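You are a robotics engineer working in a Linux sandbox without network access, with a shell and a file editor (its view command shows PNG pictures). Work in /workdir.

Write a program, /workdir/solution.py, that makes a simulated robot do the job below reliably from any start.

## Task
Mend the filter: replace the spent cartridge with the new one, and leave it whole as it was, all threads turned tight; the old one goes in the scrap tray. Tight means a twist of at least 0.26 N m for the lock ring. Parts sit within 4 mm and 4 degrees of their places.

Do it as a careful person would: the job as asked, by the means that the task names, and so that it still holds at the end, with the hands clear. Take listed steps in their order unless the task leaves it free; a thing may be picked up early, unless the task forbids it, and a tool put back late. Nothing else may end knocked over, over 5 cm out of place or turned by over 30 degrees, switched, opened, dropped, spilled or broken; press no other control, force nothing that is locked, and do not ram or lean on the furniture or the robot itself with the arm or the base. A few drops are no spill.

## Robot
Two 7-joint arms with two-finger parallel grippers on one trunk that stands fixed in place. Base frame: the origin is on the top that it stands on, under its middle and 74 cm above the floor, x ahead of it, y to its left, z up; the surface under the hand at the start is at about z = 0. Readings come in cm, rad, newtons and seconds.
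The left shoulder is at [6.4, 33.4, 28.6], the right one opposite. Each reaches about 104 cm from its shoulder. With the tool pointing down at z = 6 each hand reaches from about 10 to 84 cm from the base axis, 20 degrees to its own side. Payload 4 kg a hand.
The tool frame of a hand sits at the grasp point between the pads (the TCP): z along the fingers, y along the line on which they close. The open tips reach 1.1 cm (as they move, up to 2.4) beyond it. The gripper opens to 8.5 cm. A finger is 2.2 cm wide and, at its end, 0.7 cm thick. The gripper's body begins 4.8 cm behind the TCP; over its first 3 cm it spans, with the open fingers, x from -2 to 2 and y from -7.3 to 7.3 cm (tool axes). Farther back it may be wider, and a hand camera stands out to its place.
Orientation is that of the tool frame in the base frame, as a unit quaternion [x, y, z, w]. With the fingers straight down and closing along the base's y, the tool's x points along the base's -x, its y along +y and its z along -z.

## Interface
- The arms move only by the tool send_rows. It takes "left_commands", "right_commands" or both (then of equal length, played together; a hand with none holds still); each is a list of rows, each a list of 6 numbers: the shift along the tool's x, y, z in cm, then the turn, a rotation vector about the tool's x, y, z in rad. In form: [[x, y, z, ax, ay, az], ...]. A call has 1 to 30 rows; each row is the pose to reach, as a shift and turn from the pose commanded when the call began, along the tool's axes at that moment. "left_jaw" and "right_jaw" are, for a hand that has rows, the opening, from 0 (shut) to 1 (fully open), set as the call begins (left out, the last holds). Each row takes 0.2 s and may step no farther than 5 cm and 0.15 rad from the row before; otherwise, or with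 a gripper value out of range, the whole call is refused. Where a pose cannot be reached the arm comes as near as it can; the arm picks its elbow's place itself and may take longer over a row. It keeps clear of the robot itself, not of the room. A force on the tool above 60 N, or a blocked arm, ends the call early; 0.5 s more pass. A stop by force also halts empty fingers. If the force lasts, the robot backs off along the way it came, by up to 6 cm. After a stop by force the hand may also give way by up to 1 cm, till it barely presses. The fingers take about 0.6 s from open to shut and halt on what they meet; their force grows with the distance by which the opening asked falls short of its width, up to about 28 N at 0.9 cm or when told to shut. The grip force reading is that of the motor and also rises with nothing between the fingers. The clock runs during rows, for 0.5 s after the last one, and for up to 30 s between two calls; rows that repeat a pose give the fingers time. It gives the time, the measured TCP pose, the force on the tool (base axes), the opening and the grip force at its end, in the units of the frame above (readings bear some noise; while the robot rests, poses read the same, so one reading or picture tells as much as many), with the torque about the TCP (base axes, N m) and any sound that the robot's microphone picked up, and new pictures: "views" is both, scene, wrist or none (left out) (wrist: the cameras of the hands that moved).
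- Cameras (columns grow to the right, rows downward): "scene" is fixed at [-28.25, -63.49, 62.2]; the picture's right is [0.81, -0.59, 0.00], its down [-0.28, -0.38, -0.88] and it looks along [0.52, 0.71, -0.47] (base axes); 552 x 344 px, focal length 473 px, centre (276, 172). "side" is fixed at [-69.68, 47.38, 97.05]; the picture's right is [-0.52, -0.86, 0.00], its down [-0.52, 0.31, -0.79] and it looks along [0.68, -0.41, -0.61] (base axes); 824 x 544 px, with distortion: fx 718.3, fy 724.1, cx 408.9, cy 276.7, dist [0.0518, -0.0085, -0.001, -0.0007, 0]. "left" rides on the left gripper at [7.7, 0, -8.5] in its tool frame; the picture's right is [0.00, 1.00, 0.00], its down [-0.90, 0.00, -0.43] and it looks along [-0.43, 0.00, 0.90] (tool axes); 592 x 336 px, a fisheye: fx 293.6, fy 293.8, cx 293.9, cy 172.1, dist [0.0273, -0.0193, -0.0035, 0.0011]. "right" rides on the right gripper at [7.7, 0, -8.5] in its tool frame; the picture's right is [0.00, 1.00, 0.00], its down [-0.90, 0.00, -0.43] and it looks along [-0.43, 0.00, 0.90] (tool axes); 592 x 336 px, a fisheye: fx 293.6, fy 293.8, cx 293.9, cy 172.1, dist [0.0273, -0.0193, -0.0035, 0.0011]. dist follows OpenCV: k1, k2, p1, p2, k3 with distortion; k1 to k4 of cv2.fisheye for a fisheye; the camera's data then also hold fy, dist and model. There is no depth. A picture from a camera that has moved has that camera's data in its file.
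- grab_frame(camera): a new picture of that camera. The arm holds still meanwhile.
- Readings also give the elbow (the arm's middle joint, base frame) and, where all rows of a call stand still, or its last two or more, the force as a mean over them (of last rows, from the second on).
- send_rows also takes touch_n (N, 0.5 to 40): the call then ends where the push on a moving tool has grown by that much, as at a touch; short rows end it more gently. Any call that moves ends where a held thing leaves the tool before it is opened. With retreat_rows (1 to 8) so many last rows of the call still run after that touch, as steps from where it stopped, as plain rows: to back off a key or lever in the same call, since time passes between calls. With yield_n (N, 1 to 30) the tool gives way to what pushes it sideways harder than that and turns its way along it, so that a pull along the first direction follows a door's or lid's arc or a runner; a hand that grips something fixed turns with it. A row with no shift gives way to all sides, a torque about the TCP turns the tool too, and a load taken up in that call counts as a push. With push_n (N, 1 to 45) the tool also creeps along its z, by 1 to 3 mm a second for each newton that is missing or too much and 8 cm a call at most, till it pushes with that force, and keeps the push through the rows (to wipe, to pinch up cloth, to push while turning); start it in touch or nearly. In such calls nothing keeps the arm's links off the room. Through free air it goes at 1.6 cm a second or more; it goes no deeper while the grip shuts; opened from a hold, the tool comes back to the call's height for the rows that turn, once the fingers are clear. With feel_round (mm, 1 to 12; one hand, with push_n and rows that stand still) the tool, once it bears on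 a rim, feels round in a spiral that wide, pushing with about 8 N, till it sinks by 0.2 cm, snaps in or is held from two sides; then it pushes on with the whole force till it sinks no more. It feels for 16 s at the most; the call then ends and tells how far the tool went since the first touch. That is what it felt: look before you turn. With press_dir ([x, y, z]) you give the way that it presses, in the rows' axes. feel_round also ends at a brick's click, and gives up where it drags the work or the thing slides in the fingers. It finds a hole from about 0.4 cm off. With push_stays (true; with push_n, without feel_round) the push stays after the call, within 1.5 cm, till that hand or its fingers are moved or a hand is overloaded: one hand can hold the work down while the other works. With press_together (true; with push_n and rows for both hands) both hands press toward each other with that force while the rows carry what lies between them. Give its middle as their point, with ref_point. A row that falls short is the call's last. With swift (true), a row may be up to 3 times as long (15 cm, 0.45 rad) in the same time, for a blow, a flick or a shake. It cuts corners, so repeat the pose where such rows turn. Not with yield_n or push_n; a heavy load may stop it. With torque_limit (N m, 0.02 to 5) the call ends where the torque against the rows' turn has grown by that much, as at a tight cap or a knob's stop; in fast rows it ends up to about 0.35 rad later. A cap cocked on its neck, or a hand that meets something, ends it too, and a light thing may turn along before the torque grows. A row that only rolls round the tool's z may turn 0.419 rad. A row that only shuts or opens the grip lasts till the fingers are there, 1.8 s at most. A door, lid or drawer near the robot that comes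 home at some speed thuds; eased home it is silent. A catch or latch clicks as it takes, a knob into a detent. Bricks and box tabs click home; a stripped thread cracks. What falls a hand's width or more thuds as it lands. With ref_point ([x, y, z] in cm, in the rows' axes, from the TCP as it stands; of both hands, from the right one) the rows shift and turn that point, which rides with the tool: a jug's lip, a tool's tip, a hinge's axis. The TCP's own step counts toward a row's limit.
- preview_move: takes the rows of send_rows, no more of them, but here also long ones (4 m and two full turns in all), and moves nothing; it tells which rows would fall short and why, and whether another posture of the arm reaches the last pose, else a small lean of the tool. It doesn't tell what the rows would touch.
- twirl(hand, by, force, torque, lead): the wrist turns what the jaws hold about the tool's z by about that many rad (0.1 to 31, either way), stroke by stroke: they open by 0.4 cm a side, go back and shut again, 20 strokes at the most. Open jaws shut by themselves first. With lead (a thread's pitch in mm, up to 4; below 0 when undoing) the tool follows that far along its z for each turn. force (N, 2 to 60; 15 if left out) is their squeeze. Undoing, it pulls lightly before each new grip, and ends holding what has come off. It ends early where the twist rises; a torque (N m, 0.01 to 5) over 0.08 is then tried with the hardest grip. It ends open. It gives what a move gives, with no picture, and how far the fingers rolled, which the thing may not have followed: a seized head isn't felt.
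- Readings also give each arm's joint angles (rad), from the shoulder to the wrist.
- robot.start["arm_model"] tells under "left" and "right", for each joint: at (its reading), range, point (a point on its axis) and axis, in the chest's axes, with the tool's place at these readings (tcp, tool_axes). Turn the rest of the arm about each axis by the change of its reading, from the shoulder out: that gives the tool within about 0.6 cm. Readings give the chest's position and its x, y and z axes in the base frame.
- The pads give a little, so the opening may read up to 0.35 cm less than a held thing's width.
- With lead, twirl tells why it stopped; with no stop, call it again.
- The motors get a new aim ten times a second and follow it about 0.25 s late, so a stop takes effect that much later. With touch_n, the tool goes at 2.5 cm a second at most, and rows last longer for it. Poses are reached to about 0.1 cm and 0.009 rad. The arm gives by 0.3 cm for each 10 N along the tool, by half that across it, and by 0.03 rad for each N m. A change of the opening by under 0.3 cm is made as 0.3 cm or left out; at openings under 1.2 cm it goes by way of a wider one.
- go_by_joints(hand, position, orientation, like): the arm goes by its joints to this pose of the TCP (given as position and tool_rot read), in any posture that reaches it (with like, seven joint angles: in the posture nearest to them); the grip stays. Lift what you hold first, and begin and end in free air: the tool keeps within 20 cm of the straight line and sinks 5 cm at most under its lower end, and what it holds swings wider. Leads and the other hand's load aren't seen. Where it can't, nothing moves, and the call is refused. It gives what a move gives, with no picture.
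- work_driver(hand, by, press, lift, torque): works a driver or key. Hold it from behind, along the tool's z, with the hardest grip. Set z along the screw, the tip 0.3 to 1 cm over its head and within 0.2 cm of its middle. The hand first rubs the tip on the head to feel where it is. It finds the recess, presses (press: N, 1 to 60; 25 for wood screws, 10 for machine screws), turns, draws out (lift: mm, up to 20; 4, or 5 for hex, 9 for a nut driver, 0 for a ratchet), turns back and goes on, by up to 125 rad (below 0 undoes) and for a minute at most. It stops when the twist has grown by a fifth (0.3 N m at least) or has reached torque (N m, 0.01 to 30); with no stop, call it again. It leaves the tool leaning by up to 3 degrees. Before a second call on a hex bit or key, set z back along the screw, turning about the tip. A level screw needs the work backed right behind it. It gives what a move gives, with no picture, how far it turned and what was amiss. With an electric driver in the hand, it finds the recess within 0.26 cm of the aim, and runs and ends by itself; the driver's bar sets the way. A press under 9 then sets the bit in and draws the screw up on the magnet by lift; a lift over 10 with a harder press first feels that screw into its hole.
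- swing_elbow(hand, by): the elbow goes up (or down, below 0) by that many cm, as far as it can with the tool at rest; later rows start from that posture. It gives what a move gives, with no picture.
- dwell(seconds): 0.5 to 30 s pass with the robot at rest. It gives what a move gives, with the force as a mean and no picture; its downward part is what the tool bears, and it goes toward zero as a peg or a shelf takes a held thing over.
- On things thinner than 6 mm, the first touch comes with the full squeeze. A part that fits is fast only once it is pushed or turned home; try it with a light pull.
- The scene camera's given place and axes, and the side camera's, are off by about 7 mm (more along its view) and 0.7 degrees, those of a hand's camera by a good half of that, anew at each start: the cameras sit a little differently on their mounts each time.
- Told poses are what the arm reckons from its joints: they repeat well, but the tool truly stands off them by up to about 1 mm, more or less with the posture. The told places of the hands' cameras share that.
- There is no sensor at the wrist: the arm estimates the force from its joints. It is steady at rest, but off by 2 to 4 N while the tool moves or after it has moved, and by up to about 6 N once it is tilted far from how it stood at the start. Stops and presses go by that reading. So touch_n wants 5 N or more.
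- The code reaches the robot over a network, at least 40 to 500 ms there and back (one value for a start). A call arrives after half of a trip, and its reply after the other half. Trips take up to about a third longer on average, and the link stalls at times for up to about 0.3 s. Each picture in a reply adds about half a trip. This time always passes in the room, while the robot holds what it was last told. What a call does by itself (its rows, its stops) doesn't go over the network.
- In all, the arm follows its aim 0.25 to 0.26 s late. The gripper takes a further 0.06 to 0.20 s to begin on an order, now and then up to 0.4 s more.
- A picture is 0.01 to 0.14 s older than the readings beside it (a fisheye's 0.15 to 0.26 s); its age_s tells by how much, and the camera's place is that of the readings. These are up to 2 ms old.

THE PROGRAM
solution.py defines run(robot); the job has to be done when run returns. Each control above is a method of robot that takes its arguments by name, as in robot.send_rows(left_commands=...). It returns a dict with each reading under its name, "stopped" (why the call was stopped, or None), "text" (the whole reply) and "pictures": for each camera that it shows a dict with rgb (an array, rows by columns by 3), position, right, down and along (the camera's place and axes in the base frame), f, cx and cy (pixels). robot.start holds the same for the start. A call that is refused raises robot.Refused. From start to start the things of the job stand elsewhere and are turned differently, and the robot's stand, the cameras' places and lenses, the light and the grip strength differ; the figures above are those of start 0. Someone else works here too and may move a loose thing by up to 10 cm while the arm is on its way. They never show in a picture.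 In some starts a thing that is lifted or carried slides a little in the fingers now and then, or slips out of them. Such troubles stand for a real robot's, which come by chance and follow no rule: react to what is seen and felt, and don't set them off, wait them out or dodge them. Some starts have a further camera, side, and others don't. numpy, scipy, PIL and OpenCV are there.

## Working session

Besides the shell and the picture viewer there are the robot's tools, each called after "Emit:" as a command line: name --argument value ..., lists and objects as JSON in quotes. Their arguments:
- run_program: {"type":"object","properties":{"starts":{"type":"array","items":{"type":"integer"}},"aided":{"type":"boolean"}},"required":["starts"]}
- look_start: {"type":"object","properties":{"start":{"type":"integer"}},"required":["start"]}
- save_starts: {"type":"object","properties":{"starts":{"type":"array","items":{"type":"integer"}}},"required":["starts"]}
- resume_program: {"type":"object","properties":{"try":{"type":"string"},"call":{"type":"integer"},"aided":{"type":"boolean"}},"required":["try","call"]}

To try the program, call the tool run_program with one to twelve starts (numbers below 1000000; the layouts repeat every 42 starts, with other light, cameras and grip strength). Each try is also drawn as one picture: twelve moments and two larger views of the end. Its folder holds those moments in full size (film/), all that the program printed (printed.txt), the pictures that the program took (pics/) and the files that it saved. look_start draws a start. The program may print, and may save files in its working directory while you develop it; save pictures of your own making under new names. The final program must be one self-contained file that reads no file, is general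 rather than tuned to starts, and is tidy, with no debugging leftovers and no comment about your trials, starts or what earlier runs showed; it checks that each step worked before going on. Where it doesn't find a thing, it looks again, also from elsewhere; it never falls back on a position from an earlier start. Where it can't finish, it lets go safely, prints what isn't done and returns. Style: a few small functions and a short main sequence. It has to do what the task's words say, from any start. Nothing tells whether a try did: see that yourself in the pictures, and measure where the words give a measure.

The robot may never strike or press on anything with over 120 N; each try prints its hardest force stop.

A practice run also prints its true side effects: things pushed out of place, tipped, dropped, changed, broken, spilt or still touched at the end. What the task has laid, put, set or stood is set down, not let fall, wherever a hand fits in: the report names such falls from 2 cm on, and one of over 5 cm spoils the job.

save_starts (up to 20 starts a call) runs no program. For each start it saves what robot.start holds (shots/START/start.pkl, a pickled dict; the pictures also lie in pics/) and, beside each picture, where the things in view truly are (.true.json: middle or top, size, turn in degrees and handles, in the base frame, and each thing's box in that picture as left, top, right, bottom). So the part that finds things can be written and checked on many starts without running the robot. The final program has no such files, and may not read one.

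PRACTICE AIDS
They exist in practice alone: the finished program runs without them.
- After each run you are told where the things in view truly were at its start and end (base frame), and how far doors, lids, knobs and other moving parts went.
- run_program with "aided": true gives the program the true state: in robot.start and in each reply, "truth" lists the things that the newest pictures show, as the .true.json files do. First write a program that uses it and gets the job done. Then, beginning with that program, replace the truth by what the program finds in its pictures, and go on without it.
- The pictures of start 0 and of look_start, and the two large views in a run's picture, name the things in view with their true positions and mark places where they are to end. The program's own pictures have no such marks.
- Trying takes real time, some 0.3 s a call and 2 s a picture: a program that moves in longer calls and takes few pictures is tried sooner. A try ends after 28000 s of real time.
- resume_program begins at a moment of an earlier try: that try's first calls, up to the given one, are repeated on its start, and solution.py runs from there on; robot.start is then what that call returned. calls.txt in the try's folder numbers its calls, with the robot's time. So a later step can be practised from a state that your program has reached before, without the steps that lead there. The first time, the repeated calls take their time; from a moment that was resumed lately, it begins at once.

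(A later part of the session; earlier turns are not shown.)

View /workdir/v/a.png

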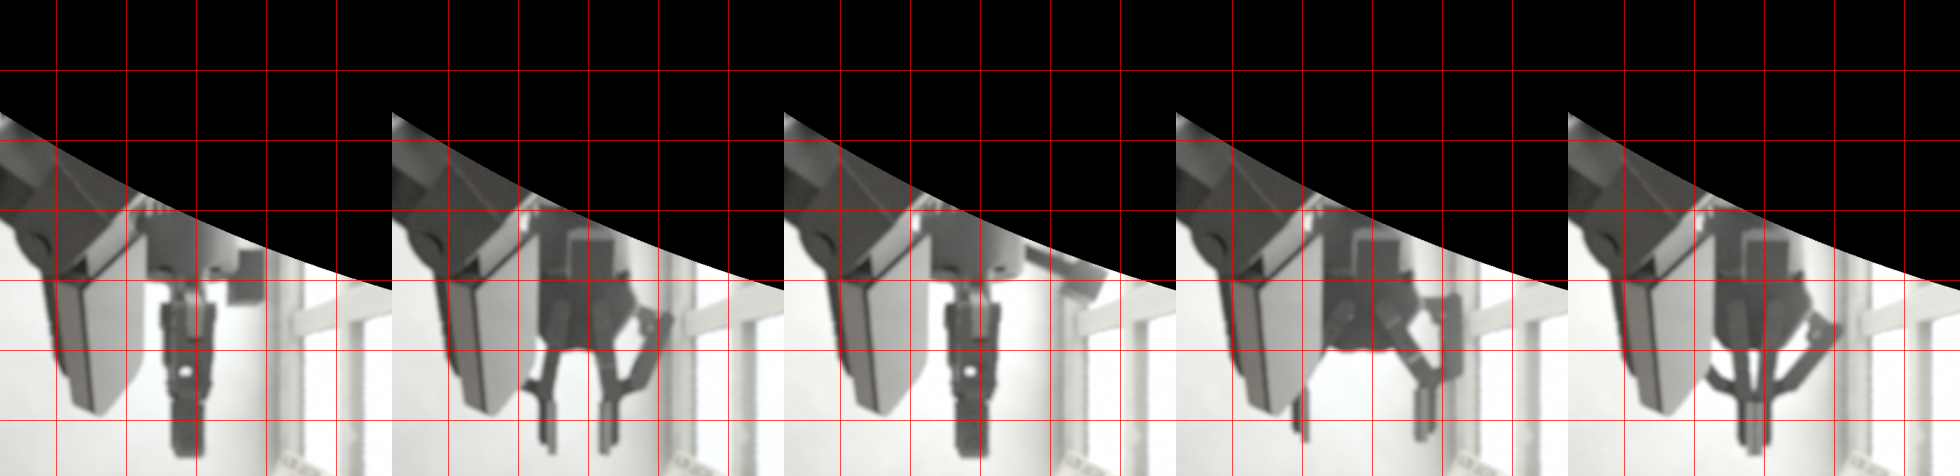

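```bash
cd /workdir && ls && cat motion.py && cat vision.py && cat dbg.py load.py mont.py
```

```text
core.py
dbg.py
e1.py
lib0.py
load.py
mont.py
motion.py
pics
runs
shots
solution.py
start0
t1.py
tab.py
v
vision.py
import cv2
import numpy as np
from scipy import ndimage
from scipy.optimize import least_squares
from scipy.spatial.transform import Rotation as Rot

UP = np.array([0.0, 0.0, 1.0])
DOWN = Rot.from_quat([0, 1, 0, 0])


class Trouble(Exception):
    """A step did not work."""


def at(xy, z):
    return np.array([xy[0], xy[1], z], float)


def heading(degrees):
    return np.array([np.cos(np.radians(degrees)), np.sin(np.radians(degrees)), 0.0])


def wrap(angle, period=360.0):
    return (angle + period / 2) % period - period / 2


def tool_rotation(yaw, lean):
    """Fingers down, turned by yaw (degrees) about the vertical, then leant by a rotation vector."""
    return Rot.from_rotvec(lean) * Rot.from_euler('z', yaw, degrees=True) * DOWN


def lean_of(axis):
    """The rotation vector that takes the vertical to this axis."""
    side = np.cross(UP, axis)
    return side * np.arctan2(np.linalg.norm(side), axis[2]) / max(np.linalg.norm(side), 1e-9)


class Hand:
    """One arm, moved in the base frame. Both hands share the newest readings."""

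    def __init__(self, robot, name, readings):
        self.robot, self.name, self.readings = robot, name, readings
        self.side = 1 if name == 'left' else -1
        arm = robot.start['arm_model'][name]
        self.shoulder = np.add(robot.start['chest position'], arm['point'][1])
        self.mount = np.zeros(6)

    def read(self, what):
        return np.array(self.readings[self.name + '_' + what], float)

    @property
    def position(self):
        return self.read('position')

    @property
    def rotation(self):
        return Rot.from_quat(self.read('tool_rot'))

    @property
    def width(self):
        return float(self.read('width'))

    @property
    def lean(self):
        return lean_of(-self.rotation.apply(UP))

    @property
    def yaw(self):
        """The turn about the vertical, counted on past a half turn as the wrist joint has it."""
        x = (Rot.from_rotvec(-self.lean) * self.rotation).apply([-1, 0, 0])
        rough = self.side * np.degrees(1.7 - self.read('joint angles')[6])
        return rough + wrap(np.degrees(np.arctan2(x[1], x[0])) - rough)

    def call(self, method, **options):
        self.readings.update(getattr(self.robot, method)(**options))
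        return self.readings['stopped']

    def send(self, rows, jaw=None, **options):
        options[self.name + '_commands'] = np.array(rows, float).tolist()
        if jaw is not None:
            options[self.name + '_jaw'] = min(jaw / 8.5, 1.0)
        return self.call('send_rows', **options)

    def rows_to(self, poses):
        back = self.rotation.inv()
        return [np.r_[back.apply(p - self.position), (back * tool_rotation(yaw, lean)).as_rotvec()]
                for p, yaw, lean in poses]

    def move(self, position=None, yaw=None, lean=(0, 0, 0), step=3.0, jaw=None, **options):
        """Goes straight to a pose; gives the reason if it was stopped on the way."""
        start = np.r_[self.position, self.yaw, self.lean]
        end = np.r_[start[:3] if position is None else position, start[3] if yaw is None else yaw, lean]
        way = end - start
        turn = np.radians(abs(way[3])) + np.linalg.norm(way[4:])
        count = int(max(np.linalg.norm(way[:3]) / step, turn / 0.13)) + 1
        poses = [start + way * (i + 1) / count for i in range(count)]
        for first in range(0, count, 22):
            part = poses[first:first + 22]
            rows = self.rows_to([(p[:3], p[3], p[4:]) for p in part + part[-1:] * 2])
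            stop = self.send(rows, jaw, **options)
            if stop or np.linalg.norm(self.position - part[-1][:3]) > 1.0:
                return stop or 'out of reach'
        return None

    def grip(self, width):
        self.send([[0] * 6] * 3, width)


class View:
    """A picture of a hand's fisheye camera, with the correction found for that camera's mount."""

    def __init__(self, picture, mount=np.zeros(6)):
        self.picture = picture
        self.rgb = picture['rgb'].astype(np.float32)
        self.focal = np.array([picture['f'], picture.get('fy', picture['f'])])
        self.middle = np.array([picture['cx'], picture['cy']])
        self.dist = np.array(picture['dist'], float)
        self.set_mount(mount)

    def set_mount(self, mount):
        told = np.array([self.picture[k] for k in ('right', 'down', 'along')]).T
        self.axes = told @ Rot.from_rotvec(mount[3:]).as_matrix()
        self.eye = self.picture['position'] + told @ mount[:3]

    def bend(self, angle):
        return angle * (1 + sum(k * angle ** (2 * i + 2) for i, k in enumerate(self.dist)))

    def pixels(self, points):
        local = (np.asarray(points, float) - self.eye) @ self.axes
        radius = np.maximum(np.linalg.norm(local[..., :2], axis=-1), 1e-9)
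        angle = np.arctan2(radius, local[..., 2])
        bent = np.where(angle < 1.3, self.bend(angle), 9.0)
        return local[..., :2] * (bent / radius)[..., None] * self.focal + self.middle

    def rays(self, pixels):
        flat = (np.asarray(pixels, float) - self.middle) / self.focal
        bent = np.maximum(np.linalg.norm(flat, axis=-1), 1e-9)
        angles = np.linspace(0, 1.3, 400)
        angle = np.interp(bent, self.bend(angles), angles)
        local = np.concatenate([flat * (np.sin(angle) / bent)[..., None], np.cos(angle)[..., None]], -1)
        return local @ self.axes.T

    def on_level(self, pixels, z):
        rays = self.rays(pixels)
        return self.eye + rays * ((z - self.eye[2]) / np.minimum(rays[..., 2], -1e-3))[..., None]

    def sample(self, points, image=None):
        """The picture (or an image made from it) at a 2-d array of points; NaN outside of it."""
        px = self.pixels(points).astype(np.float32)
        image = self.rgb if image is None else image.astype(np.float32)
        return cv2.remap(image, px, None, cv2.INTER_LINEAR, borderValue=(np.nan,) * 3)
import pickle
_N = [0]
def snap(hand, tag):
    r = hand.robot.grab_frame(camera=hand.name)
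    pic = dict(r['pictures'][hand.name]); rgb = pic.pop('rgb')
    _N[0] += 1
    name = 'v%03d_%s_%s' % (_N[0], hand.name, tag)
    pickle.dump({'pic': pic, 'png': cv2.imencode('.png', rgb)[1], 'p': hand.position, 'q': hand.rotation.as_quat(), 'yaw': hand.yaw, 'truth': r.get('truth'), 'w': hand.width, 'hand': hand.name, 'mount': hand.mount}, open(name + '.pkl', 'wb'))
    return r
def log(h, tag=''):
    r = h.readings
    extra = [l[:110] for l in r['text'].split('\n') if not l.startswith(('time', 'left_', 'right_', 'chest')) and 'joints allow' not in l]
    print(tag, h.name, 't', r['time'], 'p', h.position, 'yaw %.1f' % h.yaw, 'F', h.read('contact_force'), 'w', h.width, 'q7', h.read('joint angles')[6], extra or '')
def thing(r, name):
    for t in r.get('truth') or []:
        if t['name'] == name: return t
import pickle, glob, cv2, numpy as np
def load(f):
    d = pickle.load(open(f, 'rb'))
    d['pic']['rgb'] = cv2.imdecode(d['png'], 1)
    d['T'] = {t['name']: t for t in d['truth'] or []}
    d['f'] = f
    return d
def save(path, ims, cols):
    h = max(i.shape[0] for i in ims); w = max(i.shape[1] for i in ims)
    M = np.zeros(((len(ims) + cols - 1) // cols * h, cols * w, 3), np.uint8)
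    for k, i in enumerate(ims):
        i = np.nan_to_num(i).clip(0, 255).astype(np.uint8)
        if i.ndim == 2: i = np.dstack([i] * 3)
        M[k // cols * h:k // cols * h + i.shape[0], k % cols * w:k % cols * w + i.shape[1]] = i
    cv2.imwrite(path, M[..., ::-1])
import sys,cv2,numpy as np
def mont(files,out,cols=2,scale=1.0,crop=None):
    ims=[]
    for f in files:
        im=cv2.imread(f)
        if crop: im=im[crop[1]:crop[3],crop[0]:crop[2]]
        im=cv2.resize(im,None,fx=scale,fy=scale,interpolation=cv2.INTER_CUBIC if scale>1 else cv2.INTER_AREA)
        cv2.putText(im,f[-28:],(3,12),0,0.4,(0,255,255),1)
        ims.append(im)
    h=max(i.shape[0] for i in ims); w=max(i.shape[1] for i in ims)
    rows=(len(ims)+cols-1)//cols
    M=np.zeros((rows*h,cols*w,3),np.uint8)
    for k,i in enumerate(ims): M[k//cols*h:k//cols*h+i.shape[0],k%cols*w:k%cols*w+i.shape[1]]=i
    cv2.imwrite(out,M)
if __name__=='__main__':
    out=sys.argv[1]; cols=int(sys.argv[2]); scale=float(sys.argv[3])
    a=sys.argv[4:]; crop=None
    if a[0].startswith('crop='): crop=list(map(int,a[0][5:].split(','))); a=a[1:]
    mont(a,out,cols,scale,crop)
```

```bash
cd /workdir && cat e1.py && ls runs shots | head -80 && ls v | head -100
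```

```text
def run(robot):
    rd = dict(robot.start)
    R, L = Hand(robot, 'right', rd), Hand(robot, 'left', rd)
    for h in (L, R):
        h.move(at(h.position, 44)); h.move(at([38, h.side * 42], 44), h.side * 60)
    L.move([36, 22, 36], 0, jaw=3); log(L)
    R.move([36, -12, 38], 0); log(R); R.move([36, -12, 38], 60, jaw=8.5); log(R)
    R.move([36, -6, 38], 60, (0.8, 0, 0)); log(R)
    for yaw, w in ((0, 3), (90, 3), (180, 3), (90, 7.5), (90, 0)):
        L.move([36, 22, 36], yaw, jaw=w); log(L); snap(R, 'hand')
runs:
004_start2
005_start2
006_start2
007_start2
008_start2
009_start2
010_start2
011_start2
012_start2
013_start2
014_start16
014_start25
014_start28
014_start29
014_start5
014_start7
015_start2

shots:
0
1
10
11
12
13
14
15
16
17
18
19
2
20
21
22
23
24
25
26
27
28
29
3
30
31
32
33
34
35
36
37
38
39
4
40
41
42
43
5
6
7
8
9
a.png
b.png
```

View /workdir/start0/pics/000_scene.png

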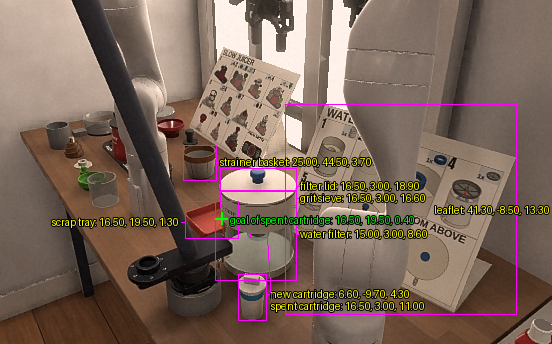

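```bash
cd /workdir && ls runs/014_start5 runs/014_start7 runs/004_start2 runs/005_start2 runs/006_start2 runs/008_start2 runs/009_start2 && cat t1.py | head -120
```

```text
runs/004_start2:
a0.pkl
a0.png
a1.pkl
a1.png
a2.pkl
a2.png
a3.pkl
a3.png
a4.pkl
a4.png
a5.pkl
a5.png
a6.pkl
a6.png
a7.pkl
a7.png
a8.pkl
a8.png
calls.txt
film
film.png
pics
printed.txt
solution.py

runs/005_start2:
a0.pkl
a0.png
a1.pkl
a1.png
a2.pkl
a2.png
a3.pkl
a3.png
a4.pkl
a4.png
a5.pkl
a5.png
a6.pkl
a6.png
a7.pkl
a7.png
a8.pkl
a8.png
calls.txt
film
film.png
pics
printed.txt
solution.py

runs/006_start2:
a0.pkl
a0.png
a1.pkl
a1.png
a2.pkl
a2.png
a3.pkl
a3.png
a4.pkl
a4.png
calls.txt
film
film.png
pics
printed.txt
solution.py

runs/008_start2:
a0.pkl
a0.png
a1.pkl
a1.png
a2.pkl
a2.png
a3.pkl
a3.png
a4.pkl
a4.png
a5.pkl
a5.png
a6.pkl
a6.png
a7.pkl
a7.png
a8.pkl
a8.png
calls.txt
film
film.png
pics
printed.txt
solution.py

runs/009_start2:
a0.pkl
a0.png
a1.pkl
a1.png
a2.pkl
a2.png
a3.pkl
a3.png
a4.pkl
a4.png
a5.pkl
a5.png
a6.pkl
a6.png
a7.pkl
a7.png
calls.txt
film
film.png
pics
printed.txt
solution.py

runs/014_start5:
calls.txt
film
film.png
pics
printed.txt
solution.py
v001_right_survey.pkl
v002_right_cal.pkl
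v003_right_cal.pkl
v004_right_cal.pkl
v005_right_cal.pkl
v006_right_cal.pkl
v007_left_survey.pkl
v008_left_cal.pkl
v009_left_cal.pkl
v010_left_cal.pkl
v011_left_cal.pkl
v012_left_cal.pkl

runs/014_start7:
calls.txt
film
film.png
pics
printed.txt
solution.py
v001_right_survey.pkl
v002_right_cal.pkl
v003_right_cal.pkl
v004_right_cal.pkl
v005_right_cal.pkl
v006_right_cal.pkl
v007_left_survey.pkl
v008_left_cal.pkl
v009_left_cal.pkl
v010_left_cal.pkl
v011_left_cal.pkl
v012_left_cal.pkl
from load import *; from core import *
xs=np.arange(-14,14,0.05); zs=np.arange(30,-4,-0.05)
Z,X=np.meshgrid(zs,xs,indexing='ij')
G=np.stack([36+X,22+0*X,36+Z],-1)
ims=[]
for f in sorted(glob.glob(f'runs/015_start2/v*hand.pkl')):
    v=View(load(f)['pic']); print(v.eye)
    im=np.nan_to_num(255*(v.sample(G)/255)**0.6).astype(np.uint8).copy()
    for x in range(-10,11,5): cv2.line(im,(int((x+14)*20),0),(int((x+14)*20),680),(255,0,0),1)
    for z in range(0,30,5): cv2.line(im,(0,int((30-z)*20)),(560,int((30-z)*20)),(255,0,0),1)
    ims.append(cv2.resize(im,None,fx=.7,fy=.7,interpolation=cv2.INTER_AREA))
save('v/a.png',ims,5)
```

```bash
cd /workdir && python3 mont.py v/a.png 3 1.0 runs/004_start2/a[0-8].png && python3 mont.py v/b.png 3 1.0 runs/005_start2/a[0-8].png && python3 mont.py v/c.png 3 1.0 runs/008_start2/a[0-8].png && python3 mont.py v/d.png 3 1.0 runs/009_start2/a[0-7].png
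```

```text
(no output)
```

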